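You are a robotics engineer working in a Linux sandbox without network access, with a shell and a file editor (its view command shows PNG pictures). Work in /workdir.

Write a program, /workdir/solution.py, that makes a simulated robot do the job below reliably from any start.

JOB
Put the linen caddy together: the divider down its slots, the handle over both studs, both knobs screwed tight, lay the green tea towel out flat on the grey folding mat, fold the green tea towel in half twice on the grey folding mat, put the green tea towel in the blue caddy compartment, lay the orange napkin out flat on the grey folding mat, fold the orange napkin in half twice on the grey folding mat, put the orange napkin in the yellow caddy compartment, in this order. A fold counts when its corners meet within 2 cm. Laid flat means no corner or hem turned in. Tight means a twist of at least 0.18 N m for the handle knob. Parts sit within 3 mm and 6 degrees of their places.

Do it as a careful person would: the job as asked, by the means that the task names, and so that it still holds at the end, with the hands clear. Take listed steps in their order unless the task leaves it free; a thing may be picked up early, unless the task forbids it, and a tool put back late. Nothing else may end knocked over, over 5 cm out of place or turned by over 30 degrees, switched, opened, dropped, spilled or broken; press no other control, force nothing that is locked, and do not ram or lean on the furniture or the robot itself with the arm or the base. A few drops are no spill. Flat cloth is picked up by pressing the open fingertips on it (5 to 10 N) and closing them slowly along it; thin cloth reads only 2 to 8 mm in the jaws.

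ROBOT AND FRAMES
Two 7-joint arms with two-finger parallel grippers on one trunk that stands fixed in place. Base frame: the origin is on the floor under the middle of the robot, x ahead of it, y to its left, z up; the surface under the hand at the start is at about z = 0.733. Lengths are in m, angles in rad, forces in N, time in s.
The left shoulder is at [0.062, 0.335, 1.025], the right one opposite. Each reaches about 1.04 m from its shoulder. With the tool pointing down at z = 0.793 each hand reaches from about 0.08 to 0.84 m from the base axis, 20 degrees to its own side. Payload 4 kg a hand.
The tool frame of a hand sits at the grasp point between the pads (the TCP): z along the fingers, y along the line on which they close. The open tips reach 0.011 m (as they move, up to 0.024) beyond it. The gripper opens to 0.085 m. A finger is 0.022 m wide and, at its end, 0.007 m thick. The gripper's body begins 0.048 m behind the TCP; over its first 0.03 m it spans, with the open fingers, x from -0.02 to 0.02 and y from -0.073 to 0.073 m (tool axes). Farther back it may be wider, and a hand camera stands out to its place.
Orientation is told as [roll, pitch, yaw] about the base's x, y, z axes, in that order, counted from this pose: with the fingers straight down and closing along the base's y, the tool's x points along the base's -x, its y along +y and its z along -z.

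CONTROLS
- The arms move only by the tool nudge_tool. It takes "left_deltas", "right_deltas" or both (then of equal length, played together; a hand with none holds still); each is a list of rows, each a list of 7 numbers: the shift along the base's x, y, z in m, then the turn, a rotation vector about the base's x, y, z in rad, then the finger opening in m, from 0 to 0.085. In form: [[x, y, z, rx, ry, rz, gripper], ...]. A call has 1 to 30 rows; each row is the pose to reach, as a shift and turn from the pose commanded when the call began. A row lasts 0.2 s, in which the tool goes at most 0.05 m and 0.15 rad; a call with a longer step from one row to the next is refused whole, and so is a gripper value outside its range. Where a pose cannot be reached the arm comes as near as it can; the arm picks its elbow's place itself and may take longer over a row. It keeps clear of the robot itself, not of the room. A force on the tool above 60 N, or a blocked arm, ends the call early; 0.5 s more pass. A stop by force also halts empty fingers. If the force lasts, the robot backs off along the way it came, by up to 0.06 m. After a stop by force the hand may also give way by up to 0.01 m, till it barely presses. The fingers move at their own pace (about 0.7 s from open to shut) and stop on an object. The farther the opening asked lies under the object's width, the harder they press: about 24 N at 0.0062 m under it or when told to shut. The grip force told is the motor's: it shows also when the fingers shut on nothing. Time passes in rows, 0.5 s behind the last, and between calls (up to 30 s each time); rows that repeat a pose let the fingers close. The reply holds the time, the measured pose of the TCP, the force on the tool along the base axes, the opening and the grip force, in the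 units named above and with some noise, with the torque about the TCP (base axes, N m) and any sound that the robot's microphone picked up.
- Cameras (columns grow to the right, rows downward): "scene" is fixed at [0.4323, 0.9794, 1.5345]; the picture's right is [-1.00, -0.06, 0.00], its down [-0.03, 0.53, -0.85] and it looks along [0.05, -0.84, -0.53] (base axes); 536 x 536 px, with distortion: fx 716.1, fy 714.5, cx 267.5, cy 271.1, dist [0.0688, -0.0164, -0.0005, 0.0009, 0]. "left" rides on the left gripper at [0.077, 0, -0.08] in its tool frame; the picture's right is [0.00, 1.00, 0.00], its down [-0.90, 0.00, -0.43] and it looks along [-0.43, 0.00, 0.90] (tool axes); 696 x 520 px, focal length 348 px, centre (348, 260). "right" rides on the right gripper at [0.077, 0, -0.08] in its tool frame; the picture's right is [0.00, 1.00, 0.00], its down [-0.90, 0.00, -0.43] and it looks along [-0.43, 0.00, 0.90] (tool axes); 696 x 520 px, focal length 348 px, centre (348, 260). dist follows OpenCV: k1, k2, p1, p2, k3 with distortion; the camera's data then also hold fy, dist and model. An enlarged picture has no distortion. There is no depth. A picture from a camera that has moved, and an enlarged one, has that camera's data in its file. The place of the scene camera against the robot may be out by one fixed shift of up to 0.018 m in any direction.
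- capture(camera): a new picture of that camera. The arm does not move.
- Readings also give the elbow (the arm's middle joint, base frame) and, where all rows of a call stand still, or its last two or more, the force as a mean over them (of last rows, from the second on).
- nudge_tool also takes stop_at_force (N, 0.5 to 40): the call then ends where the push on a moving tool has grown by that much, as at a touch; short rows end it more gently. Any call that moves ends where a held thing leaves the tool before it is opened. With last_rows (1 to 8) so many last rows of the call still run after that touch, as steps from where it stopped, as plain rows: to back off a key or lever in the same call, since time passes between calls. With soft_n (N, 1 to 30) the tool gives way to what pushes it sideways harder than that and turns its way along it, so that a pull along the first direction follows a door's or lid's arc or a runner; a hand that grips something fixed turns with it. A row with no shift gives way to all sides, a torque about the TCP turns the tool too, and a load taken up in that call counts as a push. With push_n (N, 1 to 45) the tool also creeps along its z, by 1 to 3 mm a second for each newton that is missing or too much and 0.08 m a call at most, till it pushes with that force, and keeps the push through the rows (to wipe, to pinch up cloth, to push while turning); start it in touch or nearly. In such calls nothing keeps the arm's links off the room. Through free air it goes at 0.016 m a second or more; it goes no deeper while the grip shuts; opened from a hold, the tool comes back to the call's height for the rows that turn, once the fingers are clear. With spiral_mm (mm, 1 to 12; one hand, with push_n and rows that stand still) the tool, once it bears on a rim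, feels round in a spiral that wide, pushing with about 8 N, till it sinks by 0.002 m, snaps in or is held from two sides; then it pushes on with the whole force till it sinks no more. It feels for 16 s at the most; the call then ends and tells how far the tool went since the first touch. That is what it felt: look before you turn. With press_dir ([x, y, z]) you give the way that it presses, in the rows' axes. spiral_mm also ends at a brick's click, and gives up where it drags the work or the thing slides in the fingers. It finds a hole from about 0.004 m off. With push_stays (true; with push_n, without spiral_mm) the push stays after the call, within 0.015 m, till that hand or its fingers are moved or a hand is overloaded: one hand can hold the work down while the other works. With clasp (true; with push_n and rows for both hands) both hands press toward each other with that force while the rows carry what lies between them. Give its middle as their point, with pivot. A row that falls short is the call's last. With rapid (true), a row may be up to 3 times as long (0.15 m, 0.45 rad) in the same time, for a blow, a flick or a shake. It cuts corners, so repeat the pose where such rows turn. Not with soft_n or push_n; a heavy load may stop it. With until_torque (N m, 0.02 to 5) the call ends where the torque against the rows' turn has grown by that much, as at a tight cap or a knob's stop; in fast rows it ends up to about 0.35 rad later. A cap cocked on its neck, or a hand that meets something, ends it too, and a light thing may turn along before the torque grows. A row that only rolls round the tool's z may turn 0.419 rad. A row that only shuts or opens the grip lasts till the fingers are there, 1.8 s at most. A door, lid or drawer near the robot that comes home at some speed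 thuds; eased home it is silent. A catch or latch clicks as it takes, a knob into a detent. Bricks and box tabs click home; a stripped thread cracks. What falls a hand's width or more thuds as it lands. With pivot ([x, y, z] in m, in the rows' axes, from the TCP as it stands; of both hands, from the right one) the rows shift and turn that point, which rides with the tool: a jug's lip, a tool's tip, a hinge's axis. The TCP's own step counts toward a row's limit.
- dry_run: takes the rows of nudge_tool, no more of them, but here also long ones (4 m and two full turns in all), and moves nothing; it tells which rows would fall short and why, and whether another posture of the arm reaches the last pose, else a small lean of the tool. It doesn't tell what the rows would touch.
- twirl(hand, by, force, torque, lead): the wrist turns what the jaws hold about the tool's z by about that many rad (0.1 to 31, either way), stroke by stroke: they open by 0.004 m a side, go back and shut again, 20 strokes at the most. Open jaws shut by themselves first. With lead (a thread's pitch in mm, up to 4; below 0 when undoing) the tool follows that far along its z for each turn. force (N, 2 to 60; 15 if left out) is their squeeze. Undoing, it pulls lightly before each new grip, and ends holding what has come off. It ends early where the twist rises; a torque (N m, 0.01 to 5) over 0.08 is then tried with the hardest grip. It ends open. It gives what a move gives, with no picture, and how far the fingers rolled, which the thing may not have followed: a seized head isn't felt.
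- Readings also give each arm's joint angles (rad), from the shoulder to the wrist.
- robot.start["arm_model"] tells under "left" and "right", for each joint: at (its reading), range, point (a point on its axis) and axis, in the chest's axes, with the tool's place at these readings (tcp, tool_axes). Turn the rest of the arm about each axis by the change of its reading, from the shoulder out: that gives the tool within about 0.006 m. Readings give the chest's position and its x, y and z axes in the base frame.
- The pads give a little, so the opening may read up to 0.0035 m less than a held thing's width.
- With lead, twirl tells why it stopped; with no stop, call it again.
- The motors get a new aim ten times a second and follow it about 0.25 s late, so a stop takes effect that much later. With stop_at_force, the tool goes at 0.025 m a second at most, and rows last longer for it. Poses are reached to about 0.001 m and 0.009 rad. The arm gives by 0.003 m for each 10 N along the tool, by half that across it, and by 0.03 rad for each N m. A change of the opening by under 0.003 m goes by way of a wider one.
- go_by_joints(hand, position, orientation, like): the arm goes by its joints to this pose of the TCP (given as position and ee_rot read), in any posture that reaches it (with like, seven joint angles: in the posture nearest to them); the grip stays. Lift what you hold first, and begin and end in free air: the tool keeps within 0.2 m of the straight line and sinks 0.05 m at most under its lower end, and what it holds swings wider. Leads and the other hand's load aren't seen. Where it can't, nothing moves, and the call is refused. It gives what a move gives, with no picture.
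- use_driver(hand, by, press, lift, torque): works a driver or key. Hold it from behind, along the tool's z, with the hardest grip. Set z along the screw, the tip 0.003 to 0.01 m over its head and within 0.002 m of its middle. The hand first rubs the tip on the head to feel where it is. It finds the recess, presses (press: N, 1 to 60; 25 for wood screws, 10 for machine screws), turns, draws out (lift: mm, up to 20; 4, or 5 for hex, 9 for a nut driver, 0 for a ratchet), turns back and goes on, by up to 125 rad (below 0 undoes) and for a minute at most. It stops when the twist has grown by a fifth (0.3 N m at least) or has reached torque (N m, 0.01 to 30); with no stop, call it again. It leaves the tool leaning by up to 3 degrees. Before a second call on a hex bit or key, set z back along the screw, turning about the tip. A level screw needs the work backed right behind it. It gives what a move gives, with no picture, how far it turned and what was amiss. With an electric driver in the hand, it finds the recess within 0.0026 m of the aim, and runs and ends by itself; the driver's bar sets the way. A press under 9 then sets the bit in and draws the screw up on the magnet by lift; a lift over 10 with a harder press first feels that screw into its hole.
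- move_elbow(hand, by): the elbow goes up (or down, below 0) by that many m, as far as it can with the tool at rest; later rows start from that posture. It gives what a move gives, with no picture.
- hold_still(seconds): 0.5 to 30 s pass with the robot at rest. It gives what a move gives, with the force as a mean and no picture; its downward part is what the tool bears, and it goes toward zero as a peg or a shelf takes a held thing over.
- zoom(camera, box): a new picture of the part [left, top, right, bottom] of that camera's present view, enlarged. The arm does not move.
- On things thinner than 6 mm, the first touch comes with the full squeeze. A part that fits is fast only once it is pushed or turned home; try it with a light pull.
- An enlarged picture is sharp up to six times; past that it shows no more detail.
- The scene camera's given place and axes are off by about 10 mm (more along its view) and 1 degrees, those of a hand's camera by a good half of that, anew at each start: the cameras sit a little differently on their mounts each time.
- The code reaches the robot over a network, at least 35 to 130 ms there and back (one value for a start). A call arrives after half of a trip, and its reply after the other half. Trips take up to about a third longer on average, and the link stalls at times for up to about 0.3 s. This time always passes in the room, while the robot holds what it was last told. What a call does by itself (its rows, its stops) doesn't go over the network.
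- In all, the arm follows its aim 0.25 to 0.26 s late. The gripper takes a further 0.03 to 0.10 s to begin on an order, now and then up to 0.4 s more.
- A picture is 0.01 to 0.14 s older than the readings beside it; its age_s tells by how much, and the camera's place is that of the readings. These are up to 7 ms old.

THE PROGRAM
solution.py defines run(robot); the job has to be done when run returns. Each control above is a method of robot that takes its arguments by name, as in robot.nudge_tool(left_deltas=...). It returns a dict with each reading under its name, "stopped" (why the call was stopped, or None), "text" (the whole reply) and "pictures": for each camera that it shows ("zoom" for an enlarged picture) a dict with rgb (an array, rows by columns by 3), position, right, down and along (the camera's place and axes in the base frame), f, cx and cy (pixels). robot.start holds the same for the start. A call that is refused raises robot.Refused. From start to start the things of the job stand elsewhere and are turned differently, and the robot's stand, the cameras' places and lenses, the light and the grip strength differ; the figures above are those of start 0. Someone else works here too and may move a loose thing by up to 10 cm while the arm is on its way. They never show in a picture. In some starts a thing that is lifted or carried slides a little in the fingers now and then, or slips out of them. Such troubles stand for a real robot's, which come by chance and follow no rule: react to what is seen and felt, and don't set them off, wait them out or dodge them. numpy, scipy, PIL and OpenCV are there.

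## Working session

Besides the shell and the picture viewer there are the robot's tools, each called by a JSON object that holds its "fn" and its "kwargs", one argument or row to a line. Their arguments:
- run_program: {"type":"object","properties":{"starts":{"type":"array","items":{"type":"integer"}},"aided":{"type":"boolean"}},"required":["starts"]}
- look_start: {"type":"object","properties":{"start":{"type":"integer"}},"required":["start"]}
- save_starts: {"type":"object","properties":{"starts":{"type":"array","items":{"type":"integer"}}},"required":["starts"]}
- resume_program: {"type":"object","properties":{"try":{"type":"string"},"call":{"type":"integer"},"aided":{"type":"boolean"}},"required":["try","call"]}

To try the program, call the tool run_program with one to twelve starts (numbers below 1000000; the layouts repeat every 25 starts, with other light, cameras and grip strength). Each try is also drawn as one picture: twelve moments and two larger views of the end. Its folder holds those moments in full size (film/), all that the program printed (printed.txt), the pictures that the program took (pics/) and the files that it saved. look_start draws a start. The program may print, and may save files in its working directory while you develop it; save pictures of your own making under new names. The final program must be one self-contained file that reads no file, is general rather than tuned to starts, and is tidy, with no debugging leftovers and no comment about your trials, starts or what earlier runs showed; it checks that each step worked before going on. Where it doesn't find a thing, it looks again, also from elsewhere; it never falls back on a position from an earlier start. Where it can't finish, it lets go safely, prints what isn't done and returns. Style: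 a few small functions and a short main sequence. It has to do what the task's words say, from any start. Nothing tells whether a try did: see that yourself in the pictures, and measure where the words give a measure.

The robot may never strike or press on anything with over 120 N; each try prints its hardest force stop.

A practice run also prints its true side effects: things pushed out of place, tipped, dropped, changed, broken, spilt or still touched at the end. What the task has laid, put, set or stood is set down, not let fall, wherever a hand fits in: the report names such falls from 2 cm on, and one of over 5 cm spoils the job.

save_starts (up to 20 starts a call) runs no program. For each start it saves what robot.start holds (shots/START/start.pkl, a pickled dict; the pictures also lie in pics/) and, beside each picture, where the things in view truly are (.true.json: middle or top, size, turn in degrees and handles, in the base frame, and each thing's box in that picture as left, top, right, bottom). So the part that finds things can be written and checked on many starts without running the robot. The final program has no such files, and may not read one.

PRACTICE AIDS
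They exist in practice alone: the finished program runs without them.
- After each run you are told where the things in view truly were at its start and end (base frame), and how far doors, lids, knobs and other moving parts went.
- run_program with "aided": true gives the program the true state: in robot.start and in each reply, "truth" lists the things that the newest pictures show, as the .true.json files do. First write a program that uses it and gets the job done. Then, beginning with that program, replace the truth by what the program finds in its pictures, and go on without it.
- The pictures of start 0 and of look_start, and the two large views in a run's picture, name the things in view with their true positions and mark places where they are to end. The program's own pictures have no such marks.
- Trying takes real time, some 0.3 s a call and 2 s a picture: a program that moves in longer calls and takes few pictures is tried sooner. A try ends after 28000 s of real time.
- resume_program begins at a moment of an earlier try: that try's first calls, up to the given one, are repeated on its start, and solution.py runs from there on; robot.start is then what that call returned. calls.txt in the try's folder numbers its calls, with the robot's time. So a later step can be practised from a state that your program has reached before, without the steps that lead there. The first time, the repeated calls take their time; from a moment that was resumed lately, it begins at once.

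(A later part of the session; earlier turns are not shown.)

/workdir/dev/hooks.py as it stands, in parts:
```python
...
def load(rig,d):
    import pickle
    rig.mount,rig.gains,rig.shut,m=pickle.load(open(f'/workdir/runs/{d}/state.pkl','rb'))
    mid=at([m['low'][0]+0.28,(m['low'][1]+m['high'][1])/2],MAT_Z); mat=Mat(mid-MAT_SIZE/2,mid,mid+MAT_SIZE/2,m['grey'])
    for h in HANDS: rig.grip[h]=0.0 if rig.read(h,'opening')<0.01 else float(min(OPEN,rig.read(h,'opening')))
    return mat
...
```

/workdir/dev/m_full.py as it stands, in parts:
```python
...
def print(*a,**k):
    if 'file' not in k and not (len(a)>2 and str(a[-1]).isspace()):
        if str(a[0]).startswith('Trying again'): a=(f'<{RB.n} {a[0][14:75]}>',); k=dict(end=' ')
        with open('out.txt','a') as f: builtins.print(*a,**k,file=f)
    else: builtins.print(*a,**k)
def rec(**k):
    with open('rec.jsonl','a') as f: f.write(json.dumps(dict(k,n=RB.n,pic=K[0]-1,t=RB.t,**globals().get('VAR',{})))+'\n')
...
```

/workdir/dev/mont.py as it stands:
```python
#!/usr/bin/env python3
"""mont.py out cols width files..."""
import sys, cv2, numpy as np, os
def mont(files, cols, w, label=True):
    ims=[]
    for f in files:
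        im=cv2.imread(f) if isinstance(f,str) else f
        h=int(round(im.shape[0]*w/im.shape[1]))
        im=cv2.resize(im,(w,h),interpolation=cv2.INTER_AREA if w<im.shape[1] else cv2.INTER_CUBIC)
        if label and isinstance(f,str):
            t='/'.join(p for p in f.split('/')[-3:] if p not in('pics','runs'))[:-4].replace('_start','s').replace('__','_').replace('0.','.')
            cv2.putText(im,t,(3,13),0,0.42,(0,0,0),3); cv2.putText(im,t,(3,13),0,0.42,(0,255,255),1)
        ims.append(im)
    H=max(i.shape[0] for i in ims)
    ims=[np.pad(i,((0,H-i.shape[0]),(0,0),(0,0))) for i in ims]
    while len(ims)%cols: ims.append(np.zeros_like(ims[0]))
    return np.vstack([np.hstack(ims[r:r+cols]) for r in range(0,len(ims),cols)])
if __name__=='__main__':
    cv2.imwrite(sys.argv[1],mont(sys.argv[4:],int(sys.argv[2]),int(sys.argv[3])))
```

```bash
cd /workdir && cat src/e_fold.py src/z_main.py
```

```text
# ---------------------------------------------------------------- folding and stowing

RIDGE, GAPE = 0.044, 0.084  # the openings to pinch a ridge and to scoop
LAYER = 0.00055  # the least that a layer of cloth reads in the fingers
SCOOP_LEAN = {LEFT: 1.08, RIGHT: 1.0}


def ridge_grips(mat, shape):
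    """The stances, with their cost, at the two ends of the line across the cloth's middle."""
    near_l, near_r, far_r, far_l = (corner.point for corner in shape.quad())
    across = unit(near_l + far_l - near_r - far_r)
    ends = {LEFT: (near_l + far_l) / 2 - 0.016 * across, RIGHT: (near_r + far_r) / 2 + 0.014 * across}
    for cost, poses in together({h: stances(h, mat, ends[h], np.cross(across, UP)) for h in HANDS}):
        yield cost + abs(poses[RIGHT][5]) + 0.05 * sum(abs(poses[h][3] - CAMERA_OUT[h]) for h in HANDS), poses


def fold_hanging(rig, mat, cloth, shape):
    """Lifts the cloth by its middle line and draws the hanging halves over the table's edge, which closes them up."""
    def hands(way):
        return {h: [tips_at(h, [edge + ahead, line + SIDE[h] * span / 2], up, poses[h][3] - wrapped(poses[h][3], np.pi / 2),
                            [-lean, poses[h][5]]) for ahead, up, lean in way] for h in HANDS}
    poses, drop, edge = cheapest(ridge_grips(mat, shape)), shape.sides()[1::2].mean() / 2, mat.low[0] - 0.02
    line, span = near_left(mat, cloth)[1] - cloth.width / 2, apart(*map(tips_of, poses.values()))
    rig.park(RIGHT)
    for hand in HANDS:
        touch_down(rig, hand, poses[hand], RIDGE)
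    gather(rig, dict.fromkeys(HANDS, np.zeros(3)), RIDGE, 8)
    rig.go({hand: shifted(poses[hand], 0.06 * UP) for hand in HANDS}, speed=0.1)
    out = max(0.15 - edge, -0.09)
    rig.go(hands([(shape.middle[0] - edge, drop + 0.01, 0.45), (out, drop - 0.01, 0.65)]), speed=0.15)
    rig.go(hands([(out, drop - 0.05, 0.65), (-0.02, drop - 0.07, 0.55)]), speed=0.06)
    rig.go(hands([(0.06, 0.05, 0.45), (drop, 0.03, 0.45), (drop + 0.14, 0.018, 0.45)]), speed=0.12)
    let_go(rig, HANDS)
    return at([edge + 0.14 + drop / 2, line])


def turn_sideways(rig, mat, cloth, shape):
    near_l = at([max(0.385, mat.low[0] + 0.055), -0.08])
    return slide(rig, mat, shape, near_l + [cloth.width / 2, -cloth.length / 4, 0], -np.pi / 2)


def turn_back(rig, mat, cloth, shape):
    return slide(rig, mat, shape, at([min(0.5, mat.middle[0] - 0.055), mat.high[1] - 0.015 - cloth.width / 4]), np.pi / 2)


def scooping(hand, point, aim, opening=GAPE, roll=0.0, rise=0.0):
    """The pose of a hand that leans far over to point this way, with its lower fingertip at the point."""
    p = pose(point, aim + np.pi / 2 + roll, toward(aim) * (SCOOP_LEAN[hand] - rise))
    return shifted(p, -axes_of(p) @ [0, opening / 2, TIP - 0.012 * (opening / OPEN) ** 3])


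def scoop(rig, mat, hand, corner, edge, inward):
    """The other hand pinches a fold inward at a corner and lifts it, so that this one can slip a finger under the edge
    that runs from there. Gives the height at which that fingertip just clears the mat.
    """
    def lifting(up, slack):
        return tips_at(helper, hold + slack * corner.inward, up, stance[3], 0.6 * along)

    def under(depth, aside, z):
        return scooping(hand, at(corner.point + depth * across + (gate + aside) * along, z), heading(across) - 0.25)
    helper, along = OTHER[hand], unit(edge)
    across = unit(corner.inward - along * (corner.inward @ along))
    hold = corner.point + 0.009 * (across + along) + 0.018 * inward
    gate = (hold - corner.point) @ along + 0.042
    stance = cheapest((cost + 0.1 * abs(p[3] - CAMERA_OUT[helper]), p)
                      for cost, p in stances(helper, mat, hold, inward, 0, TILT))
    rig.park(helper)
    if hand == LEFT:
        rig.swing(LEFT, bent_back(LEFT, 1.2))
    way_in = [under(0.1 * (hand == LEFT), 0.06, MAT_Z + 0.07), under(-0.03, 0.06, MAT_Z + 0.025)]
    rig.go({hand: way_in}, GAPE)
    z = rig.lower(hand, MAT_Z, 2) - under(0, 0, 0)[2] + 0.002
    rig.go({hand: under(-0.03, 0.06, z)})
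    try:
        retry(2, pinch, rig, helper, stance, inward)
    except Failed:
        rig.park(helper)
        rig.go({hand: way_in[::-1]})
        raise
    rig.go({helper: [lifting(0.02, 0), lifting(0.06, 0.018)]}, speed=0.08)
    rig.go({hand: [under(-0.025, 0, z), under(0.045, 0, z), under(0.05, 0.02, z)]}, speed=0.05)
    rig.go({helper: lifting(0.04, 0), hand: under(0.04, max(0.03, edge @ along / 2 - gate), z)}, speed=0.05)
    return z


def clamp(rig, hand, tip, aim, layers):
    """Brings the upper finger down on the lower one, and checks that all layers are between them."""
    here = rig.pose(hand)
    rig.call("nudge_tool", **{f"{hand}_deltas": [rig.row(here, scooping(hand, tip + 0.003 * UP, aim, opening), opening)
                                                 for opening in np.linspace(GAPE, 0, 9)[1:]]})
    rig.grip[hand] = 0
    if rig.width(hand) < layers * LAYER:
        raise Failed("not all layers are in the fingers")


def fold_over(rig, mat, cloth, shape):
    """Turns the near half over onto the far half like a page: the left hand has its open corner, the right the other."""
    def turning(start, end, part):
        reach = (1 - (0.24 if part < 0.5 else -0.1) * np.sin(2 * np.pi * part)) * np.exp(1j * np.pi * part)
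        return (start + end) / 2 + (start - end) / 2 * reach.real + (apart(start, end) / 2 - 0.024) * reach.imag * UP
    near_l, near_r, far_r, far_l = shape.quad()
    left = unit(near_l.point - near_r.point)
    ahead, aim = np.cross(left, UP), heading(-left) + 0.3
    z = scoop(rig, mat, LEFT, near_r, near_l.point - near_r.point, left)
    start, end = at(near_l.point + 0.02 * ahead - 0.036 * left, z), far_l.point - 0.025 * ahead - 0.042 * left
    rig.go({LEFT: scooping(LEFT, start + 0.016 * ahead + 0.008 * left, aim + 1),
            RIGHT: shifted(rig.pose(RIGHT), -0.015 * UP - 0.006 * left)}, speed=0.05)
    rig.go({LEFT: [scooping(LEFT, start + (0.016 * ahead + 0.008 * left) * rest, aim + rest)
                   for rest in (0.8, 0.6, 0.4, 0.2, 0)]})
    clamp(rig, LEFT, start, aim, 2)
    rig.go({LEFT: [scooping(LEFT, start + 0.003 * UP, aim, 0, rise=rise) for rise in (0.8, 0)]})  # uncurls the tip
    held, parts = rig.pose(RIGHT), np.linspace(0, 1, 17)[1:]
    spine = at(tips_of(held), MAT_Z + 0.012), at(far_r.point - 0.016 * ahead + 0.024 * left, MAT_Z + 0.012)
    rig.go({LEFT: [scooping(LEFT, turning(at(start, MAT_Z + 0.016), at(end, MAT_Z + 0.016), part), aim - 0.47 * part,
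                            0, np.pi * part) for part in parts],
            RIGHT: [on_one_tip(turning(*spine, part), held[3] - np.pi * part, held[4:], 0) for part in parts]}, speed=0.08)
    here = rig.pose(LEFT)
    rig.go({LEFT: shifted(here, 0.012 * axes_of(here)[:, 1])}, 0.024, speed=0.03)
    rig.go({LEFT: [shifted(rig.pose(LEFT), 0.045 * left + up * UP) for up in (0.003, 0.06)]}, speed=0.08)
    let_go(rig, [RIGHT], 0.012)
    return shape.middle + 0.07 * ahead


def find_floor(rig, cloth):
    floor = search(rig, f"{cloth.floor} compartment", lambda view: floor_in(view, cloth.floor))
    return floor_in(rig.look(RIGHT, floor.middle, 0.38, 0.5 * np.pi, 0.1), cloth.floor) or floor


def over_floor(mat, floor, aside):
    """A point of a compartment that keeps the hand a little farther from the handle."""
    return floor.middle + [0.012 * np.sign(floor.middle[0] - mat.middle[0]), aside, 0]


def stow(rig, mat, cloth, shape):
    """Takes the packet by its spine and draws it over the caddy's rim, so that it settles flat in its compartment."""
    _, near, far, _ = shape.quad()
    end = over_floor(mat, find_floor(rig, cloth), -0.055)
    aim = heading(far.point - near.point) + np.pi / 2
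    z = scoop(rig, mat, RIGHT, far, near.point - far.point, toward(aim))
    tip = at((near.point + far.point) / 2 + 0.032 * toward(aim), z)
    rig.go({LEFT: shifted(rig.pose(LEFT), -0.018 * UP)}, speed=0.05)
    let_go(rig, [LEFT])
    rig.park(LEFT)
    rig.go({RIGHT: scooping(RIGHT, tip, aim)}, speed=0.05)
    clamp(rig, RIGHT, tip, aim, 4)
    run = at(end + 0.3 * ASIDE - tip)
    trails = [(part, np.pi / 2 + share * (heading(-run) - np.pi / 2)) for part, share in ((0.35, 0.7), (1, 0.9))]
    rig.go({RIGHT: [tips_at(RIGHT, tip + run * part, 0.01 + 0.015 * part, way + np.pi / 2, (1 - part / 2) * toward(way))
                    for part, way in trails]}, speed=0.08)
    way = ((0.24, 0.06), (0.2, 0.08), (0.12, 0.07), (0.05, 0.045), (0, 0.016))
    rig.go({RIGHT: [tips_at(RIGHT, end + ASIDE * back, up, np.pi) for back, up in way]}, speed=0.1)
    let_go(rig, [RIGHT], 0.03)
    return end


def packet_in(rig, cloth, floor):
    """The shape of what hides a compartment's floor, or None."""
    plan = Plan(rig.look(RIGHT, floor.middle, 0.33, 0.5 * np.pi, 0.25), floor.middle + 0.006 * UP, 0.14)
    points = plan.points(np.moveaxis(np.indices(plan.seen.shape), 0, -1)) - floor.middle
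    inside = np.abs(points @ np.array([floor.along, np.cross(UP, floor.along)]).T) < np.array([floor.length, floor.width]) / 2
    outlines = plan.outlines(opened(~coloured(plan.rgb, cloth.floor) & shrunk(inside.all(axis=2), 3), 4))
    return Shape(outlines[0]) if outlines else None


def take_out(rig, mat, cloth, floor):
    pinch(rig, RIGHT, tips_at(RIGHT, over_floor(mat, floor, 0.04), 0, np.pi), ASIDE, 0.036)
    return trail(rig, mat, cloth, RIGHT)


# ---------------------------------------------------------------- the job

def get_ready(rig):
    """Finds the mat, and calibrates the hands' cameras and fingers."""
    for hand in HANDS:
        rig.park(hand)
    mat = search(rig, "folding mat", mat_in)
    rig.gains[RIGHT] = 125 / mat.grey
    for hand in (RIGHT, LEFT):
        retry(3, calibrate, rig, mat, hand)
    for _ in range(2):
        rig.fingers(HANDS, 0)
    rig.shut = {hand: rig.read(hand, "opening") for hand in HANDS}
    return mat


def checked(rig, mat, cloth, shape, step, size):
    """Does a step that is to leave a rectangle of this size; again, if it fails and leaves the cloth as it was."""
    before = shape.sides()[1::2].mean(), shape.sides()[::2].mean()
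    for _ in range(3):
        try:
            near, expected = step(rig, mat, cloth, shape), size
        except Failed as trouble:
            near, expected = shape.middle, before
            recover(rig, mat, cloth, trouble)
        if expected is None:
            return None
        shape = find_cloth(rig, mat, cloth, near)
        if not measures(shape, *expected, 0.025):
            break
        if expected is size:
            return shape
    raise Failed(f"the {cloth.name} is not neatly folded")


def put_away(rig, mat, cloth):
    length, width = cloth.length / 2, cloth.width / 2
    shape = lay_flat(rig, mat, cloth)
    for step, size in ((fold_hanging, (length, 2 * width)), (turn_sideways, (2 * width, length)),
                       (fold_over, (width, length)), (turn_back, (length, width)), (stow, None)):
        shape = checked(rig, mat, cloth, shape, step, size)


def stand_clear(rig):
    """Sets down whatever is still held, and takes the hands away."""
    for hand in HANDS:
        if holds(rig, hand):
            rig.lower(hand, MAT_Z + TIP + 0.005, 3)
    let_go(rig, HANDS)
    for hand in HANDS:
        rig.park(hand)


def run(robot):
    rig, undone = Rig(robot), ["the caddy", f"the {TOWEL.name}", f"the {NAPKIN.name}"]
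    try:
        mat = get_ready(rig)
        assemble(rig, mat)
        for cloth in (TOWEL, NAPKIN):
            undone.pop(0)
            retry(4, put_away, rig, mat, cloth)
        print("The caddy is put together, with the tea towel and the napkin folded in it.")
    except Failed as trouble:
        print(f"Not done: {', '.join(undone)}; {trouble}.")
    try:
        retry(3, stand_clear, rig)
    except Failed as trouble:
        print(f"The hands may not be clear: {trouble}.")
```

```bash
cd /workdir && cat dev/m_full.py; cat dev/out.sh; cat dev/recs.py; cat dev/hooks.py
```

```text
import json, random, builtins
LIMIT=1900; MORE=1500; REAL=False
class Stop(Exception): pass
def print(*a,**k):
    if 'file' not in k and not (len(a)>2 and str(a[-1]).isspace()):
        if str(a[0]).startswith('Trying again'): a=(f'<{RB.n} {a[0][14:75]}>',); k=dict(end=' ')
        with open('out.txt','a') as f: builtins.print(*a,**k,file=f)
    else: builtins.print(*a,**k)
def rec(**k):
    with open('rec.jsonl','a') as f: f.write(json.dumps(dict(k,n=RB.n,pic=K[0]-1,t=RB.t,**globals().get('VAR',{})))+'\n')
def closeup(rig,cloth,point,tag,h=0.3,half=0.14):
    v=rig.look(RIGHT,point,h,np.pi/2,0.2); pl=Plan(v,point,half,half/280)
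    pickle.dump(dict(pic=v.picture,mount=rig.mount[RIGHT],gains=rig.gains[RIGHT],point=point,truth=RB.truth[cloth.name],cloth=tuple(cloth),floor=vars(FLOOR[0]) if FLOOR[0] else None),open(f'c{K[0]:02d}.pkl','wb'))
    save(pl.rgb,tag+meet(cloth))
ORD=[None]
def rel(cloth): T=TC(cloth)[ORD[0]]; return mm(T[[3,2,1]]-T[0]) if np.ptp(T,axis=0).max()<0.12 else mm([T[3]-T[0],T[2]-T[1]])
_ready,_asm,_flat,_checked,_clamp,_fc,_smooth,_draw=get_ready,assemble,lay_flat,checked,clamp,find_cloth,smooth,draw_out
def find_cloth(*a):
    if time.time()-RB.t0>LIMIT: raise Stop
    return _fc(*a)
def smooth(*a): print(f'S{a[2].short*1000:.0f}',end=' '); return _smooth(*a)
FLOOR=[None]; _ff=find_floor
def find_floor(*a): FLOOR[0]=_ff(*a); return FLOOR[0]
def draw_out(*a): print('D',end=''); return _draw(*a)
def clamp(rig,hand,*a):
    try: _clamp(rig,hand,*a)
    finally: WID['c']=round(float(rig.width(hand))*1000,1); print(f'c{WID["c"]}',end=' '); tipsnap(rig,hand,'c',0.08); WID['at']=mm(TC(CUR[0])[ORD[0]]-tips_of(rig.pose(hand)))
def lay_flat(rig,mat,cloth):
    if 'CHOICES' in globals(): VAR.update({k:random.choice(v) for k,v in CHOICES.items()})
    CUR[0]=cloth; k0=K[0]; print('\n'+cloth.colour,end=' '); shape=_flat(rig,mat,cloth); o=ORD[0]=ordered(cloth); print('FLAT',end=' ')
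    rec(what='flat',cloth=cloth.colour,looks=K[0]-k0,o=RB.truth[cloth.name]['lies_open'],top=mm(RB.truth[cloth.name]['top_z']-MAT_Z),rel=mm(TC(cloth)[o]-[c.point for c in shape.quad()]),sides=mm(shape.sides()))
    return shape
def checked(rig,mat,cloth,shape,step,size):
    print(step.__name__[-4:].upper(),end=' '); WID.clear(); n0=RB.n; new=None; ok=False
    try: new=_checked(rig,mat,cloth,shape,step,size); ok=True
    finally:
        if ok and step is stow: closeup(rig,cloth,FLOOR[0].middle+0.006*UP,'IN',0.33); print('IN',meet(cloth),end=' ')
        if ok and step is fold_over: closeup(rig,cloth,at(new.middle*0.5+0.5*new.quad()[3].point,0.74),'F',0.25,0.18)
        rec(what=step.__name__,ok=ok,n0=n0,cloth=cloth.colour,rel=rel(cloth),T=mm(TC(cloth)[ORD[0]]),m=meet(cloth),w=dict(WID),top=mm(RB.truth[cloth.name]['top_z']-MAT_Z),**(dict(sides=mm(new.sides()),stray=mm(new.stray())) if new else {}))
    return new
def run(robot):
    rig=start(robot)
    try:
        if REAL:
            mat=get_ready(rig); pickle.dump((rig.mount,rig.gains,rig.shut,mat._asdict()),open('state.pkl','wb'))
            try: assemble(rig,mat); print('ASM',RB.n,RB.t)
            except Failed as e:
                print('ASMFAIL',e); v=rig.look(RIGHT,mat.middle-0.2*ASIDE,0.5,np.pi/2); save(v.rgb,'asm'); tidy(rig,mat)
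        else: mat=quick(rig)
        for cloth in (TOWEL,NAPKIN): retry(4,put_away,rig,mat,cloth)
        print('DONE',RB.t)
        for cloth in (NAPKIN,TOWEL,NAPKIN):
            if time.time()-RB.t0<MORE: retry(3,take_out,rig,mat,cloth,find_floor(rig,cloth)); retry(4,put_away,rig,mat,cloth)
        stand_clear(rig)
    except Stop: print('TIME')
    except Exception: print(traceback.format_exc(chain=False)[-500:])
    finish()
#!/bin/bash
# out.sh RUN [starts...]
r=$1; shift
for d in $( [ $# -gt 0 ] && for s in "$@"; do echo runs/${r}_start$s; done || ls -d runs/${r}_start* | sort -V); do echo "== ${d##*start}"; 
sed -E 's/a move was cut short \(stopped in row [0-9]+ \((.)[a-z]+ hand\): (the )?/\1 /g; s/held thi[a-z ;]*/LOST/g; s/the pinch took no cloth\./MISS/g; s/ [lr][0-9]\.[0-9]//g; s/ t[0-9]+//g; s/, /,/g; s/@[0-9]+ o/:/g; s/ \|/|/g; s/Dr-?[0-9.]+/D/g; s/'"'"'//g; s/the robot refused a move/REFUSED/g; s/the (green tea towel|orange napkin) //g; s/(retry|put_away|checked|move|go),?//g' $d/out.txt; echo; grep -v '^ *$' $d/printed.txt | grep -v '^[0-9]* s' | cut -c1-200; done
import sys,glob,json
for f in sorted(glob.glob(f'/workdir/runs/{sys.argv[1]}_start*/rec.jsonl')):
    s=f.split('start')[1].split('/')[0]
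    for l in open(f):
        r=json.loads(l); c=lambda v:' '.join(','.join(map(str,x)) for x in v)
        if r['what']=='flat': print(f"\n{s} {r['cloth'][0]}{r['pic']} z",','.join(str(x[2]+2) for x in r['rel']),*[r[k] for k in sys.argv[2:]],end=' ')
        elif r['what'] in('fold_hanging','fold_over','stow') and r['ok']: print(f"| {r['what'][-2:]}{r['pic']}",c(r['rel']),end=' ')

import sys, time, traceback, functools; sys.path.insert(0,'/workdir/dev')
from util import Log
RB=None
def note(*a): RB.note(*a)
def start(robot):
    global RB
    RB=Log(robot); return Rig(RB)
def finish(): print(round(time.time()-RB.t0),'s',' '*3000)
K=[0]
def save(rgb,tag):
    cv2.imwrite(f'v{K[0]:02d}_{tag}.png',np.uint8(np.clip(rgb,0,255))[...,::-1]); K[0]+=1
def TC(cloth): return np.array(RB.truth[cloth.name]['own_corners'])
import pickle
def draw(shape,cloth,tag,marks=()):
    pl=shape.plan; im=np.ascontiguousarray(np.uint8(pl.rgb.clip(0,255)))
    P=lambda p:tuple(int(c) for c in pl.cells(np.asarray(p))[::-1])
    for c in (shape.corners() if shape.stray()>0.025 else shape.quad()): cv2.line(im,P(c.tip-c.inward*0.005),P(c.tip-c.inward*0.025),(0,0,255),1)
    for c in marks: cv2.line(im,P(c.tip-c.inward*0.005),P(c.tip-c.inward*0.025),(255,255,0),3)
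    if cloth.name in RB.truth:
        for c in TC(cloth): cv2.circle(im,P(c),4,(255,0,255),2)
        tag+=f"_o{RB.truth[cloth.name]['lies_open']:.2f}"
    tag+=f"_a{shape.area/cloth.width/cloth.length:.2f}"
    r,c=pl.cells(shape.middle); h=170; r=int(np.clip(r,h,len(im)-h)); c=int(np.clip(c,h,len(im)-h))
    pickle.dump(dict(outline=shape.outline,rgb=np.uint8(pl.rgb.clip(0,255)),corner=pl.corner,step=pl.step,truth=RB.truth.get(cloth.name),cloth=tuple(cloth)),open(f's{K[0]:02d}.pkl','wb'))
    save(im[r-h:r+h,c-h:c+h],tag)
_gather=gather
WID={}
def gather(rig,slides,*a,**k):
    try: return _gather(rig,slides,*a,**k)
    finally:
        for hand in slides: WID[hand]=round(float(rig.width(hand))*1000,1); print(f'{hand[0]}{rig.width(hand)*1000:.1f}',end=' ')
_taut=pull_taut
def pull_taut(*a):
    r=_taut(*a); print(f't{r*100:.0f}',end=' '); return r
def quick(rig):
    mat=get_ready(rig); pickle.dump((rig.mount,rig.gains,rig.shut,mat._asdict()),open('state.pkl','wb'))
    return tidy(rig,mat)
def tidy(rig,mat,seat=True):
    del PROBES[9:]
    for part,n,dy in ((DIVIDER,'caddy divider',0),(HANDLE,'caddy handle',0),(KNOB,'handle knob0',-0.117),(KNOB,'handle knob1',0.117)):
        for k in range(4):
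            if k or part is DIVIDER: rig.look(RIGHT,mat.middle-0.1*ASIDE,0.55,np.pi)
            if n not in RB.truth: break
            t=RB.truth[n]; p=np.array(t['centre']); yaw=4.71 if part is KNOB else wrist_yaw(RIGHT,p,np.radians(t['yaw']),4.71)
            if p[1]<mat.low[1] or p[2]<0.7: break
            try:
                g=reaching(RIGHT,at(p,part.take_z if p[2]>0.75 or not k else 0.758),yaw); rig.travel({RIGHT:shifted(g,0.04*UP)},OPEN if t['tilt'] else part.width+0.024)
                if apart(RB.truth[n]['centre'],p)>0.002: continue
                rig.go({RIGHT:g}); rig.settle(RIGHT,g); rig.fingers([RIGHT],0)
                if rig.width(RIGHT)<0.005: raise Failed('empty')
                c=RB.truth['linen caddy']; a=np.radians(c['yaw']+90); place=np.array(c['centre'])+toward(a)*0.02+toward(a+np.pi/2)*dy
                if seat and k<2 and not t['tilt']: seat_part(rig,part,rig.pose(RIGHT),place,1.5*np.pi+a)
                else: rig.travel({RIGHT:reaching(RIGHT,np.array([mat.low[0]-0.07,-0.65,0.85]),4.71)}); rig.fingers([RIGHT],OPEN)
                break
            except Failed as e: print(n,str(e)[-40:])
    note('assembled')
    return mat
def load(rig,d):
    import pickle
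    rig.mount,rig.gains,rig.shut,m=pickle.load(open(f'/workdir/runs/{d}/state.pkl','rb'))
    mid=at([m['low'][0]+0.28,(m['low'][1]+m['high'][1])/2],MAT_Z); mat=Mat(mid-MAT_SIZE/2,mid,mid+MAT_SIZE/2,m['grey'])
    for h in HANDS: rig.grip[h]=0.0 if rig.read(h,'opening')<0.01 else float(min(OPEN,rig.read(h,'opening')))
    return mat
def snap(rig,point,size=0.05,cam='scene',tag=''):
    p=RB._r.start['pictures'].get('scene') if cam=='scene' and 'scene' in RB._r.start.get('pictures',{}) else None
    if p is None:
        if cam!='scene' or not hasattr(snap,'p'): p=RB.capture(camera=cam)['pictures'][cam]
        if cam=='scene': p=snap.p=getattr(snap,'p',p)
    l=np.array([p[k] for k in('right','down','along')])@(np.array(point)-p['position']); u=np.array([p['cx'],p['cy']])+p['f']*l[:2]/l[2]; r=np.clip(p['f']*size/l[2],12,255)
    H,W=p['rgb'].shape[:2]; u=np.clip(u,r,[W-r,H-r])
    save(RB.zoom(camera=cam,box=[int(u[0]-r),int(u[1]-r),int(u[0]+r),int(u[1]+r)])['pictures']['zoom']['rgb'],f'{RB.n}{tag}')
_find=find_cloth
def meet(cloth):
    T=TC(cloth); D=np.linalg.norm(T[:,None]-T,axis=2); o=RB.truth[cloth.name]['lies_open']
    if D.max()<0.1: return f'_m{D.max()*1000:.0f}'
    m=np.sort(D,axis=1)[:,1]
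    return f'_m{m[T[:,1].argmax()]*1000:.0f},{m[T[:,1].argmin()]*1000:.0f}' if m.max()<0.06 else ''
def find_cloth(rig,mat,cloth,near):
    s=_find(rig,mat,cloth,near)
    if cloth.name in RB.truth:
        print(f"|{K[0]}@{RB.n} o{RB.truth[cloth.name]['lies_open']*100:.0f}{meet(cloth)}",end=' '); draw(s,cloth,meet(cloth))
    else: print(f"|{K[0]}@{RB.n}",end=' '); draw(s,cloth,'')
    return s
def auto(rig,run='042'):
    """loads the calibration of the try that this run resumes"""
    import glob,re
    p=list(RB.start['right_position']); t=RB.start['t']; best=None
    for f in glob.glob(f'/workdir/runs/{run}_start*/log.txt'):
        for l in open(f):
            m=re.match(r'\d+ t=([\d.]+).* R p(\[.*?\])',l)
            if m:
                e=abs(float(m.group(1))-t)*0.001+np.abs(np.array(eval(m.group(2)))-p).sum()
                if best is None or e<best[0]: best=(e,f.split('/')[-2])
    print(best[1]); return load(rig,best[1])
def tipsnap(rig,hand,tag='',size=0.04):
    p=rig.pose(hand); snap(rig,p[:3]+axes_of(p)[:,2]*TIP,size,hand,hand[0]+tag)
def ordered(cloth):
    T=TC(cloth); return [int(np.argmax(T@v)) for v in ([-1,1,0],[-1,-1,0],[1,-1,0],[1,1,0])]
def mm(v): return np.rint(np.asarray(v)*1000).astype(int).tolist()
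def held(rig,cloth,h):
    p=rig.pose(h); A=axes_of(p); tip=p[:3]+A[:,2]*TIP; T=TC(cloth); return mm((T[np.argmin(np.linalg.norm(T-tip,axis=1))]-tip)@A)
_call=Rig.call; CAD=[None]
def _c(self,name,**a):
    r=_call(self,name,**a)
    for k in r:
        if 'out of reach' in k: (lambda m: m and float(m[-1])>0.018 and print(f'[OOR {RB.n}{k[0]} {"arm" if "meet" in str(r[k]) else ""}{m[-1][3:]}]',end=' '))(__import__('re').findall(r'short by ([\d.]+) m',str(r[k])))
    c=RB.truth.get('linen caddy')
    if c:
        c=np.r_[c['centre'][:2],np.radians(c['yaw'])*0.2]
        if CAD[0] is not None and np.abs(c-CAD[0]).max()>0.006: print(f'[CADDY {RB.n} {mm(c-CAD[0])} {[f.name for f in traceback.extract_stack() if f.name not in ('go','move','lower','settle','_c','travel')][-1]}]',end=' '); CAD[0]=c
        if CAD[0] is None: CAD[0]=c
    return r
Rig.call=_c
CUR=[TOWEL]
def corners_rel():
    T=TC(CUR[0]); return mm(T-T[0])[1:]
def peek_pics(rig,tag):
    h={'l':LEFT,'r':RIGHT}.get(tag[-1])
    if h: tipsnap(rig,h,tag,0.1)
    snap(rig,at(tips_of(rig.pose(h or RIGHT)),0.76)+0.05*ASIDE*(h is None),0.11 if h else 0.17,tag=tag)
    print(tag,round(rig.width(h or RIGHT)*1000,1),corners_rel())
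def tips(shape,cloth):
    T=TC(cloth); return ' '.join(f"{'abcd'[j]}{(T[j]-c.point)@c.inward*1000:.0f}/{(T[j][2]-.734)*1000:.0f}/{c.short*1000:.0f}" for c in shape.quad() for j in [np.argmin(apart(T,c.point))])
```

```bash
cd /workdir && dev/out.sh 112 2>&1 | cut -c1-260 | head -230
```

```text
== 100
caddy divider  commanded pose is now the measured one)

green|0:29 D|1:50|2:98|3:99|4:97 S18|5:97 <177 MISS>|6:95 S26 S15|7:98 S11|8:97|9:98 S27|10:98 <248 MISS>|11:97 S12|12:98 <269 MISS>|13:97|14:99 FLAT GING|15:51_m19,6 <309 is not neatly folded.> 
green|16:51_m19,6|17:51_m21,51|18:58 <359 MISS>|19:57|20:98 S10 S12|21:100 S21|22:97|23:99 S12 S15|24:100 S23|25:98|26:99 S19|27:100 S22|28:97|29:99 S16|30:100|31:95 TIME

[85 t=146.4] assembled
== 101

green|0:28 D <108 MISS>|1:28 D|2:40 D|3:37 r10.4|4:73|5:99 S10|6:98 FLAT GING|7:51_m10,13 WAYS|8:51_m13,10 OVER c2.3|10:28_m50 BACK|12:28_m51 STOW c3.7 IN _m49 
orange|15:35 D|16:42|17:62|18:97 S12|19:98 FLAT GING [OOR 342r 28]|20:50_m2,6 WAYS|21:51_m6,2 OVER c2.1|23:29_m61 <379 is not neatly folded.> 
orange|24:29_m61 D|25:32 D|26:29 D|27:39_m33,22|28:49 <435 MISS>|29:49|30:55|31:95 <491 r hel>|32:55|33:72 D|34:40 D|35:34 D <546 MISS>|36:35 r11.0|37:59 <578 MISS>|38:58 TIME

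[100 t=193.5] assembled
== 102

green|0:28 D|1:48|2:53 <129 r hel>|3:49|4:93 <160 r for>|5:93 <165 r for>|6:93 <170 r for> <172 r arm > [OOR 174l 3]|7:93 <177 r for> [OOR 179l 28]|8:93 <182 r for> [OOR 184l 29]|9:93 <187 r for> [OOR 189l 28]|10:93 <192 r for> [OOR 194l 3]|11:93 <197 r for> [
green|30:93 [OOR 306r 21] <306 r for> [OOR 308l 3]|31:93 [OOR 311r 19] <311 r for> [OOR 313l 3] <313 r arm > [OOR 315l 3]|32:93 <318 r for> [OOR 320l 3]|33:93 <323 r for> [OOR 325l 3]|34:93 <328 r for> [OOR 330l 3] <330 r arm > [OOR 332l 29]|35:93 <335 r for> 
green|60:93 <472 r for> [OOR 474l 29]|61:93 <477 r for> [OOR 479l 29]|62:93 <482 r for> [OOR 484l 3]|63:93 <487 r for> [OOR 489l 3]|64:93 <492 r for> [OOR 494l 3]|65:93 <497 r for> [OOR 499l 29]|66:93 <502 r for> [OOR 504l 29]|67:93 <507 r for> [OOR 509l 29]|6
green|90:93 <629 r for> [OOR 631l 3]|91:93 [OOR 634r 19] <634 r for> [OOR 636l 3] <636 r arm > [OOR 638l 3]|92:93 <641 r for> [OOR 643l 28]|93:93 <646 r for> [OOR 648l 29]|94:93 <651 r for> [OOR 653l 29] <653 r arm > [OOR 655l 29]|95:93 <658 r for> [OOR 660l 2
    shape = lay_flat(rig,mat,cloth)
  File "solution.py",line 1376,in lay_flat
    CUR[0]=cloth; k0=K[0]; print(\n+cloth.colour,end= ); shape=_flat(rig,mat,cloth); o=ORD[0]=ordered(cloth); print(FLAT,end= )
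                                                                   ~~~~~^^^^^^^^^^^^^^^
  File "solution.py",line 983,in lay_flat
    raise Failed(f"the {cloth.name} does not come to lie flat")
<run_path>.Failed: does not come to lie flat


[81 t=162.0] assembled
== 107

green|0:25 D|1:33 D|2:40 D|3:41 D|4:49 <161 r hel>|5:52 D|6:28 D|7:63|8:94 S44|9:95 S41|10:95|11:96 S11|12:97|13:98 S40|14:98 S35|15:98|16:98 S30|17:98 S35|18:98|19:98 S30|20:96 S34|21:97 r-0.1 <405 MISS>|22:97 S36|23:98 S37|24:98 r-0.2 <435 MISS>|25:98 S37|26
green|30:98|31:98 S10|32:98 S16|33:98|34:99 S30|35:99 S12|36:99 FLAT GING|37:52_m9,12 WAYS|38:50_m8,12 OVER c3.2|40:25_m22 BACK|42:26_m22 STOW c4.0 IN _m20 
orange|45:26 D|46:44 D <722 MISS> TIME

[104 t=181.0] assembled
== 109
[CADDY 84 [0,4,7] spiral_down] 
green|0:27 D|1:34_m40,25|2:52|3:100 S12|4:100|5:100 FLAT GING|6:51_m5,9 WAYS|7:51_m10,4 OVER c2.4|9:26_m26 BACK|11:26_m24 STOW c3.3 IN _m27 
orange|14:28 D|15:34|16:52 <300 l held >|17:70|18:98|19:99 S10|20:99|21:99 S13|22:99 FLAT GING|23:52_m3,8 WAYS|24:50_m3,8 OVER c1.7|26:25_m23 BACK|28:26_m22 STOW c12.8 IN _m31 DONE 1095.6

[87 t=171.4] assembled
== 110

green|0:25 D|1:39|2:57|3:79 S11|4:80|5:99 FLAT GING|6:52_m12,2 WAYS|7:51_m2,12 OVER c2.1|9:27_m15 BACK|11:27_m15 STOW c10.5 IN _m21 
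orange|14:28 D|15:34 <283 l held >|16:39 D|17:41|18:47|19:96 FLAT GING|20:50_m12,8 WAYS|21:50_m10,10 OVER c2.1|23:26_m36 BACK|25:26_m37 STOW c2.9 IN _m38 DONE 1006.2
r1.5 
orange|28:43|29:53|30:81 S10|31:81|32:80|33:77 D|34:30 D|35:35 TIME

[86 t=178.0] assembled
== 111

green [OOR 106r 36]|0:26 D|1:29 D|2:37 D|3:42 [CADDY 150 [33,8,-7] lay_by_hem]|4:67|5:89 [OOR 183l arm22]|6:93 S33 <199 r arm>|7:91 S12 <204 r for>|8:91 <223 r arm > <225 r arm > <227 r arm >|9:98 S24 <240 l arm w>|10:95 S12 <253 l force>|11:52 [CADDY 276 [6,0
green|30:36 D|31:34 D|32:28 D|33:42 TIME

[103 t=165.0] assembled
== 113

green|0:26 D|1:44|2:48_m16,32|3:100 <164 r hel>|4:44 D|5:45|6:87|7:99 S16|8:100 S10|9:100 FLAT GING [OOR 263r 21]|10:51_m8,14 WAYS|11:51_m14,8 OVER c2.5|13:26_m17 BACK|15:26_m16 STOW c3.8 IN _m15 
orange|18:26 D <344 r held>|19:26 D|20:49|21:69 <385 MISS>|22:67 S14|23:67 r-0.1 <410 MISS> [OOR 413l arm29]|24:66 S10|25:67 D|26:42|27:51 l-0.1 <463 MISS>|28:50|29:53 D|30:45 <501 MISS>|31:44 <511 MISS>|32:44 D|33:31 D|34:45|35:81 S14|36:83 S10|37:83|38:98 S1

[104 t=181.2] assembled
== 115

green|0:27 D|1:42|2:61|3:98 FLAT GING|4:52_m2,7 WAYS|5:50_m7,2 OVER c-0.1 <194 not all layers are in the fingers.>|7:50 c1.5|9:26 BACK|11:26 STOW c4.1 IN  
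orange|14:29 D|15:26 D|16:40|17:98 S13|18:98 FLAT GING|19:50_m3,5 WAYS|20:50_m4,3 OVER <351 MISS> <357 MISS>|21:50_m6,3 c1.6|23:26 BACK|25:26 STOW c7.2 IN  DONE 953.9
r7.9 
orange|28:46 D <447 r held>|29:45 <456 MISS>|30:46 D|31:37|32:58 <497 MISS>|33:57|34:73 S31|35:77 S28|36:78 <546 MISS>|37:77 S17|38:77 S14|39:78 <576 MISS>|40:78 D|41:34|42:48 TIME

[101 t=175.5] assembled
== 116
caddy divider  commanded pose is now the measured one)

green|0:28 D|1:46|2:60|3:98 S11|4:99|5:99 S17|6:100 S17|7:100|8:99 S19|9:100 FLAT GING|10:51_m30,3 WAYS|11:51_m4,30 OVER c2.3|13:28_m63 <277 is not neatly folded.> 
green|14:28_m63 D|15:28_m31,28 D <294 r held>|16:29_m33,38 D|17:24 D|18:37|19:54|20:48|21:61 S13|22:62 D|23:36 D|24:29 D|25:26 D|26:38|27:80 S15 S17|28:85 S13|29:85|30:98 S16|31:98 S10|32:99 FLAT GING|33:52_m25,9 WAYS|34:51_m9,26 OVER c2.8|36:26_m32 BACK|38:27
orange TIME

[85 t=131.6] assembled
== 118

green|0:29 D|1:38 D|2:51|3:58|4:97 S16|5:99|6:100 S12|7:99 S12|8:98 FLAT GING|9:50_m21,18 WAYS|10:50_m18,21 OVER c3.6|12:26_m23 BACK|14:26_m23 STOW c5.3 IN _m23 
orange|17:31 D|18:27 D|19:33|20:53 <352 l held>|21:33 r10.1|22:50 D|23:39|24:61 S14|25:63|26:98 FLAT GING|27:51_m10,10 WAYS|28:51_m9,11 OVER c2.9|30:27 <491 is not neatly folded.> 
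orange|31:27 D|32:23_m75 D <507 MISS>|33:24_m76 D <515 MISS>|34:24_m74 D|35:40_m56,24|36:48_m50,29|37:98 S12|38:98 FLAT GING TIME

[96 t=155.2] assembled
== 122

green|0:28 D|1:39 D|2:42|3:92|4:99 S11|5:99 S10|6:99 FLAT GING|7:52_m20,21 WAYS|8:51_m20,19 OVER c3.1|10:27_m45 <223 is not neatly folded.> 
green|11:27_m45 D|12:20 D|13:25 D|14:39 D|15:46|16:49 <299 r hel>|17:37 D|18:37 D|19:31 D|20:42 <346 MISS>|21:42|22:74 S15|23:76 S21|24:78|25:98 FLAT GING|26:50_m15,15 WAYS|27:50_m14,14 OVER c3.1|29:26_m25 BACK|31:26_m26 STOW c3.7 IN _m30 
orange|34:36 D|35:33 D|36:41|37:90 S14 S20|38:95 S21|39:97 FLAT GING TIME

[89 t=171.8] assembled
```

```bash
cd /workdir && python3 dev/recs.py 112; echo; python3 - <<'E'
import glob,json
for f in sorted(glob.glob('/workdir/runs/112_start*/rec.jsonl')):
    s=f.split('start')[1].split('/')[0]; prev=None
    for l in open(f):
        r=json.loads(l)
        if r['what']=='fold_over': print(s,r['cloth'][0],r['pic'],'before',prev['rel'],'w',r['w'],'after',r['rel'],r.get('sides'))
        prev=r
E
ls runs/112_start101 | head -80 | tr '\n' ' '
```

```text
100 g14 z 30,0,7,0 
101 g6 z 0,6,12,10 | ng7 1,10,-3 -4,7,-10 | er11 15,-4,-1 -32,8,12 12,-9,5 | ow14 2,16,-1 -2,-30,14 8,17,3 
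101 o19 z 0,0,8,0 | ng20 2,0,-1 -1,4,-4 
107 g36 z 8,4,13,21 | ng37 -3,1,-8 -6,-9,-6 | er41 3,3,-5 3,3,17 -3,-4,9 | ow44 -1,-1,-2 -3,4,17 7,3,10 
109 g5 z 0,2,15,0 | ng6 1,5,0 1,3,-8 | er10 3,-2,-1 3,-17,20 10,-7,1 | ow13 2,6,-1 16,9,20 8,19,0 
109 o22 z 0,4,2,13 | ng23 -2,2,-1 -1,1,-8 | er27 1,2,-1 14,-13,2 16,-15,-1 | ow30 -1,-1,0 17,23,1 16,25,0 
110 g5 z 14,0,3,17 | ng6 -2,2,-12 -1,0,-2 | er10 0,0,-2 13,2,6 10,2,4 | ow13 0,0,-2 -3,19,5 -1,20,4 
110 o19 z 0,5,0,2 | ng20 2,12,0 -5,6,-3 | er24 10,1,-1 11,-18,8 23,-28,1 | ow27 -1,10,-1 16,16,2 22,31,3 
113 g9 z 6,13,0,6 | ng10 1,-7,-3 -4,-4,-13 | er14 -6,0,-2 11,-4,-1 6,-4,-2 | ow17 2,-3,-2 2,10,1 5,12,-4 
113 o39 z 14,0,0,7 
115 g3 z 1,2,13,0 | ng4 -1,0,-2 0,-3,-6 | er10 4,-1,0 78,119,10 | ow13 2,4,1 -131,53,9 
115 o18 z 0,5,11,8 | ng19 -1,-3,0 -4,2,-3 | er24 -2,0,-1 -163,-91,7 | ow27 2,-3,-1 121,-99,-1 
116 g9 z 18,0,0,7 | ng10 -20,16,-16 -2,-1,-2 
116 g32 z 0,0,17,0 | ng33 -11,22,6 -4,5,-6 | er37 21,11,-2 12,17,22 27,17,-2 | ow40 -12,19,0 -18,10,20 -21,36,-1 
118 g8 z 18,7,0,0 | ng9 -13,12,-11 10,12,-8 | er13 10,12,-2 -1,-8,-1 11,2,4 | ow16 -6,3,-7 15,-7,-7 5,10,-2 
118 o26 z 0,6,0,0 | ng27 4,9,0 -1,8,-6 
118 o38 z 0,7,0,10 
122 g6 z 12,0,0,14 | ng7 -7,9,-17 13,16,0 
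122 g25 z 0,9,18,0 | ng26 -4,13,6 -6,6,-12 | er30 13,3,3 0,-6,22 13,-6,10 | ow33 -3,10,1 12,-3,23 8,19,6 
122 o39 z 0,0,1,16 
101 g 11 before [[9, 0, -4], [7, 4, -10]] w {'right': 3.0, 'c': 2.3, 'at': [[270, 19, -12], [-20, 22, 14], [15, 29, -14], [285, 14, -14]]} after [[15, -4, -1], [-32, 8, 12], [12, -9, 5]] [208, 143, 223, 160]
101 o 23 before [[-1, -1, -1], [4, 0, -5]] w {'right': 2.4, 'c': 2.1, 'at': [[287, 16, -12], [-22, 26, 17], [-12, 33, 19], [288, 14, -13]]} after [[0, -1, -1], [26, -35, 7], [36, -49, -1]] None
107 g 41 before [[1, 4, -7], [-9, 5, -6]] w {'right': 6.9, 'c': 3.2, 'at': [[265, 28, -5], [-11, 21, 14], [-17, 32, 19], [268, 31, -13]]} after [[3, 3, -5], [3, 3, 17], [-3, -4, 9]] [206, 147, 209, 144]
109 g 10 before [[4, -1, -1], [3, -2, -9]] w {'right': 6.9, 'c': 2.4, 'at': [[267, 23, -6], [-18, 27, 18], [-16, 26, 16], [271, 22, -6]]} after [[3, -2, -1], [3, -17, 20], [10, -7, 1]] [211, 144, 200, 145]
109 o 27 before [[2, 2, -1], [0, -1, -8]] w {'right': 5.9, 'c': 1.7, 'at': [[282, 29, -11], [-22, 19, 13], [-21, 22, 14], [284, 31, -12]]} after [[1, 2, -1], [14, -13, 2], [16, -15, -1]] [160, 155, 153, 160]
110 g 10 before [[2, 2, -12], [-1, 0, -2]] w {'right': 7.1, 'c': 2.1, 'at': [[264, 14, -1], [-25, 24, 17], [-23, 28, 17], [267, 16, -13]]} after [[0, 0, -2], [13, 2, 6], [10, 2, 4]] [202, 147, 211, 149]
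110 o 24 before [[10, 0, 0], [7, 6, -3]] w {'right': 2.4, 'c': 2.1, 'at': [[290, 15, -12], [-16, 15, 11], [-9, 18, 11], [301, 14, -12]]} after [[10, 1, -1], [11, -18, 8], [23, -28, 1]] [161, 155, 153, 167]
113 g 14 before [[-8, 0, -2], [-4, 4, -13]] w {'right': 6.8, 'c': 2.5, 'at': [[265, 15, -2], [-22, 27, 18], [-23, 28, 17], [257, 14, -5]]} after [[-6, 0, -2], [11, -4, -1], [6, -4, -2]] [204, 148, 200, 146]
115 g 10 before [[0, 1, -2], [-3, 0, -6]] w {'right': 2.5, 'c': 1.5, 'at': [[260, -25, -1], [23, -88, -8], [-14, 33, 18], [263, -27, -2]]} after [[4, -1, 0], [78, 119, 10]] [201, 149, 227, 140]
115 o 24 before [[-3, 1, 0], [1, 2, -3]] w {'right': 1.9, 'c': 1.6, 'at': [[290, 1, -10], [-21, 24, 15], [-16, 40, -11], [289, 1, -11]]} after [[-2, 0, -1], [-163, -91, 7]] [155, 155, 154, 166]
116 g 13 before [[15, 20, -16], [-1, 3, -2]] w {'right': 6.2, 'c': 2.3, 'at': [[245, -5, 3], [-24, 24, 16], [-18, 35, 21], [264, 14, -13]]} after [[16, 18, -5], [49, -5, -5], [58, -23, -4]] None
116 g 37 before [[23, 11, 6], [5, 4, -6]] w {'right': 3.5, 'c': 2.8, 'at': [[248, 1, -11], [-21, 27, 18], [-15, 31, 17], [271, 11, -6]]} after [[21, 11, -2], [12, 17, 22], [27, 17, -2]] [204, 149, 216, 149]
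118 g 13 before [[12, 14, -11], [12, -12, -7]] w {'right': 7.4, 'c': 3.6, 'at': [[254, 8, 6], [-18, 22, 15], [-4, 11, 7], [267, 21, -5]]} after [[10, 12, -2], [-1, -8, -1], [11, 2, 4]] [206, 149, 199, 142]
118 o 30 before [[9, -3, 0], [8, 1, -7]] w {'right': 2.7, 'c': 2.9, 'at': [[265, 25, -13], [12, 23, -13], [22, 22, -13], [274, 21, -13]]} after [[7, -2, 0], [-86, -74, 18], [32, -3, 0]] None
122 g 10 before [[8, 7, -17], [15, -11, -1]] w {'right': 2.3, 'c': 3.1, 'at': [[257, 45, 4], [-31, 18, 15], [-7, 22, 13], [266, 52, -13]]} after [[7, 3, -8], [8, -10, -6], [38, -22, -8]] None
122 g 30 before [[11, 4, 7], [5, 6, -12]] w {'right': 6.7, 'c': 3.1, 'at': [[263, 19, -9], [-18, 26, 16], [-12, 29, 16], [275, 24, -3]]} after [[13, 3, 3], [0, -6, 22], [13, -6, 10]] [209, 150, 197, 148]
c11.pkl c14.pkl calls.txt film film.png log.txt out.txt pics printed.txt rec.jsonl s00.pkl s01.pkl s02.pkl s03.pkl s04.pkl s05.pkl s06.pkl s07.pkl s08.pkl s10.pkl s12.pkl s15.pkl s16.pkl s17.pkl s18.pkl s19.pkl s20.pkl s21.pkl s23.pkl s24.pkl s25.pkl s26.pkl s27.pkl s28.pkl s29.pkl s30.pkl s31.pkl s32.pkl s33.pkl s34.pkl s35.pkl s36.pkl s37.pkl s38.pkl solution.py state.pkl v00__o0.28_a0.24.png v01__o0.28_a0.24.png v02__o0.40_a0.39.png v03__o0.37_a0.35.png v04__o0.73_a0.72.png v05__o0.99_a0.99.png v06__o0.98_a0.99.png v07__m10,13_o0.51_a0.50.png v08__m13,10_o0.51_a0.50.png v09_220lc.png v10__m50_o0.28_a0.27.png v11_F_m50.png v12__m51_o0.28_a0.27.png v13_261rc.png v14_IN_m49.png v15__o0.35_a0.35.png v16__o0.42_a0.42.png v17__o0.62_a0.62.png v18__o0.97_a0.98.png v19__o0.98_a0.99.png v20__m2,6_o0.50_a0.50.png v21__m6,2_o0.51_a0.50.png v22_369lc.png v23__m61_o0.29_a0.28.png v24__m61_o0.29_a0.29.png v25__o0.32_a0.33.png v26__o0.29_a0.28.png v27__m33,22_o0.39_a0.38.png v28__o0.49_a0.50.png v29__o0.49_a0.49.png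 v30__o0.55_a0.53.png v31__o0.95_a0.96.png v32__o0.55_a0.54.png v33__o0.72_a0.72.png 
```

```bash
cd /workdir && python3 dev/mont.py view/a.png 5 380 $(ls runs/112_start*/v*_F*.png) ; ls runs/112_start*/v*_F*.png; python3 - <<'E'
import pickle,glob
d=pickle.load(open(sorted(glob.glob('/workdir/runs/112_start109/c*.pkl'))[0],'rb')); print(d['truth'])
E
```

```text
runs/112_start101/v11_F_m50.png
runs/112_start107/v41_F_m22.png
runs/112_start109/v10_F_m26.png
runs/112_start109/v27_F_m23.png
runs/112_start110/v10_F_m15.png
runs/112_start110/v24_F_m36.png
runs/112_start113/v14_F_m17.png
runs/112_start115/v10_F.png
runs/112_start115/v24_F.png
runs/112_start116/v37_F_m32.png
runs/112_start118/v13_F_m23.png
runs/112_start122/v30_F_m25.png
{'name': 'green tea towel', 'centre': [0.608, -0.188, 0.738], 'corners': [[0.534, -0.089, 0.748], [0.536, -0.296, 0.735], [0.684, -0.29, 0.735], [0.677, -0.09, 0.738]], 'top_z': 0.757, 'own_corners': [[0.67, -0.085, 0.736], [0.67, -0.1, 0.757], [0.677, -0.09, 0.738], [0.667, -0.083, 0.737]], 'lies_open': 0.26}
```

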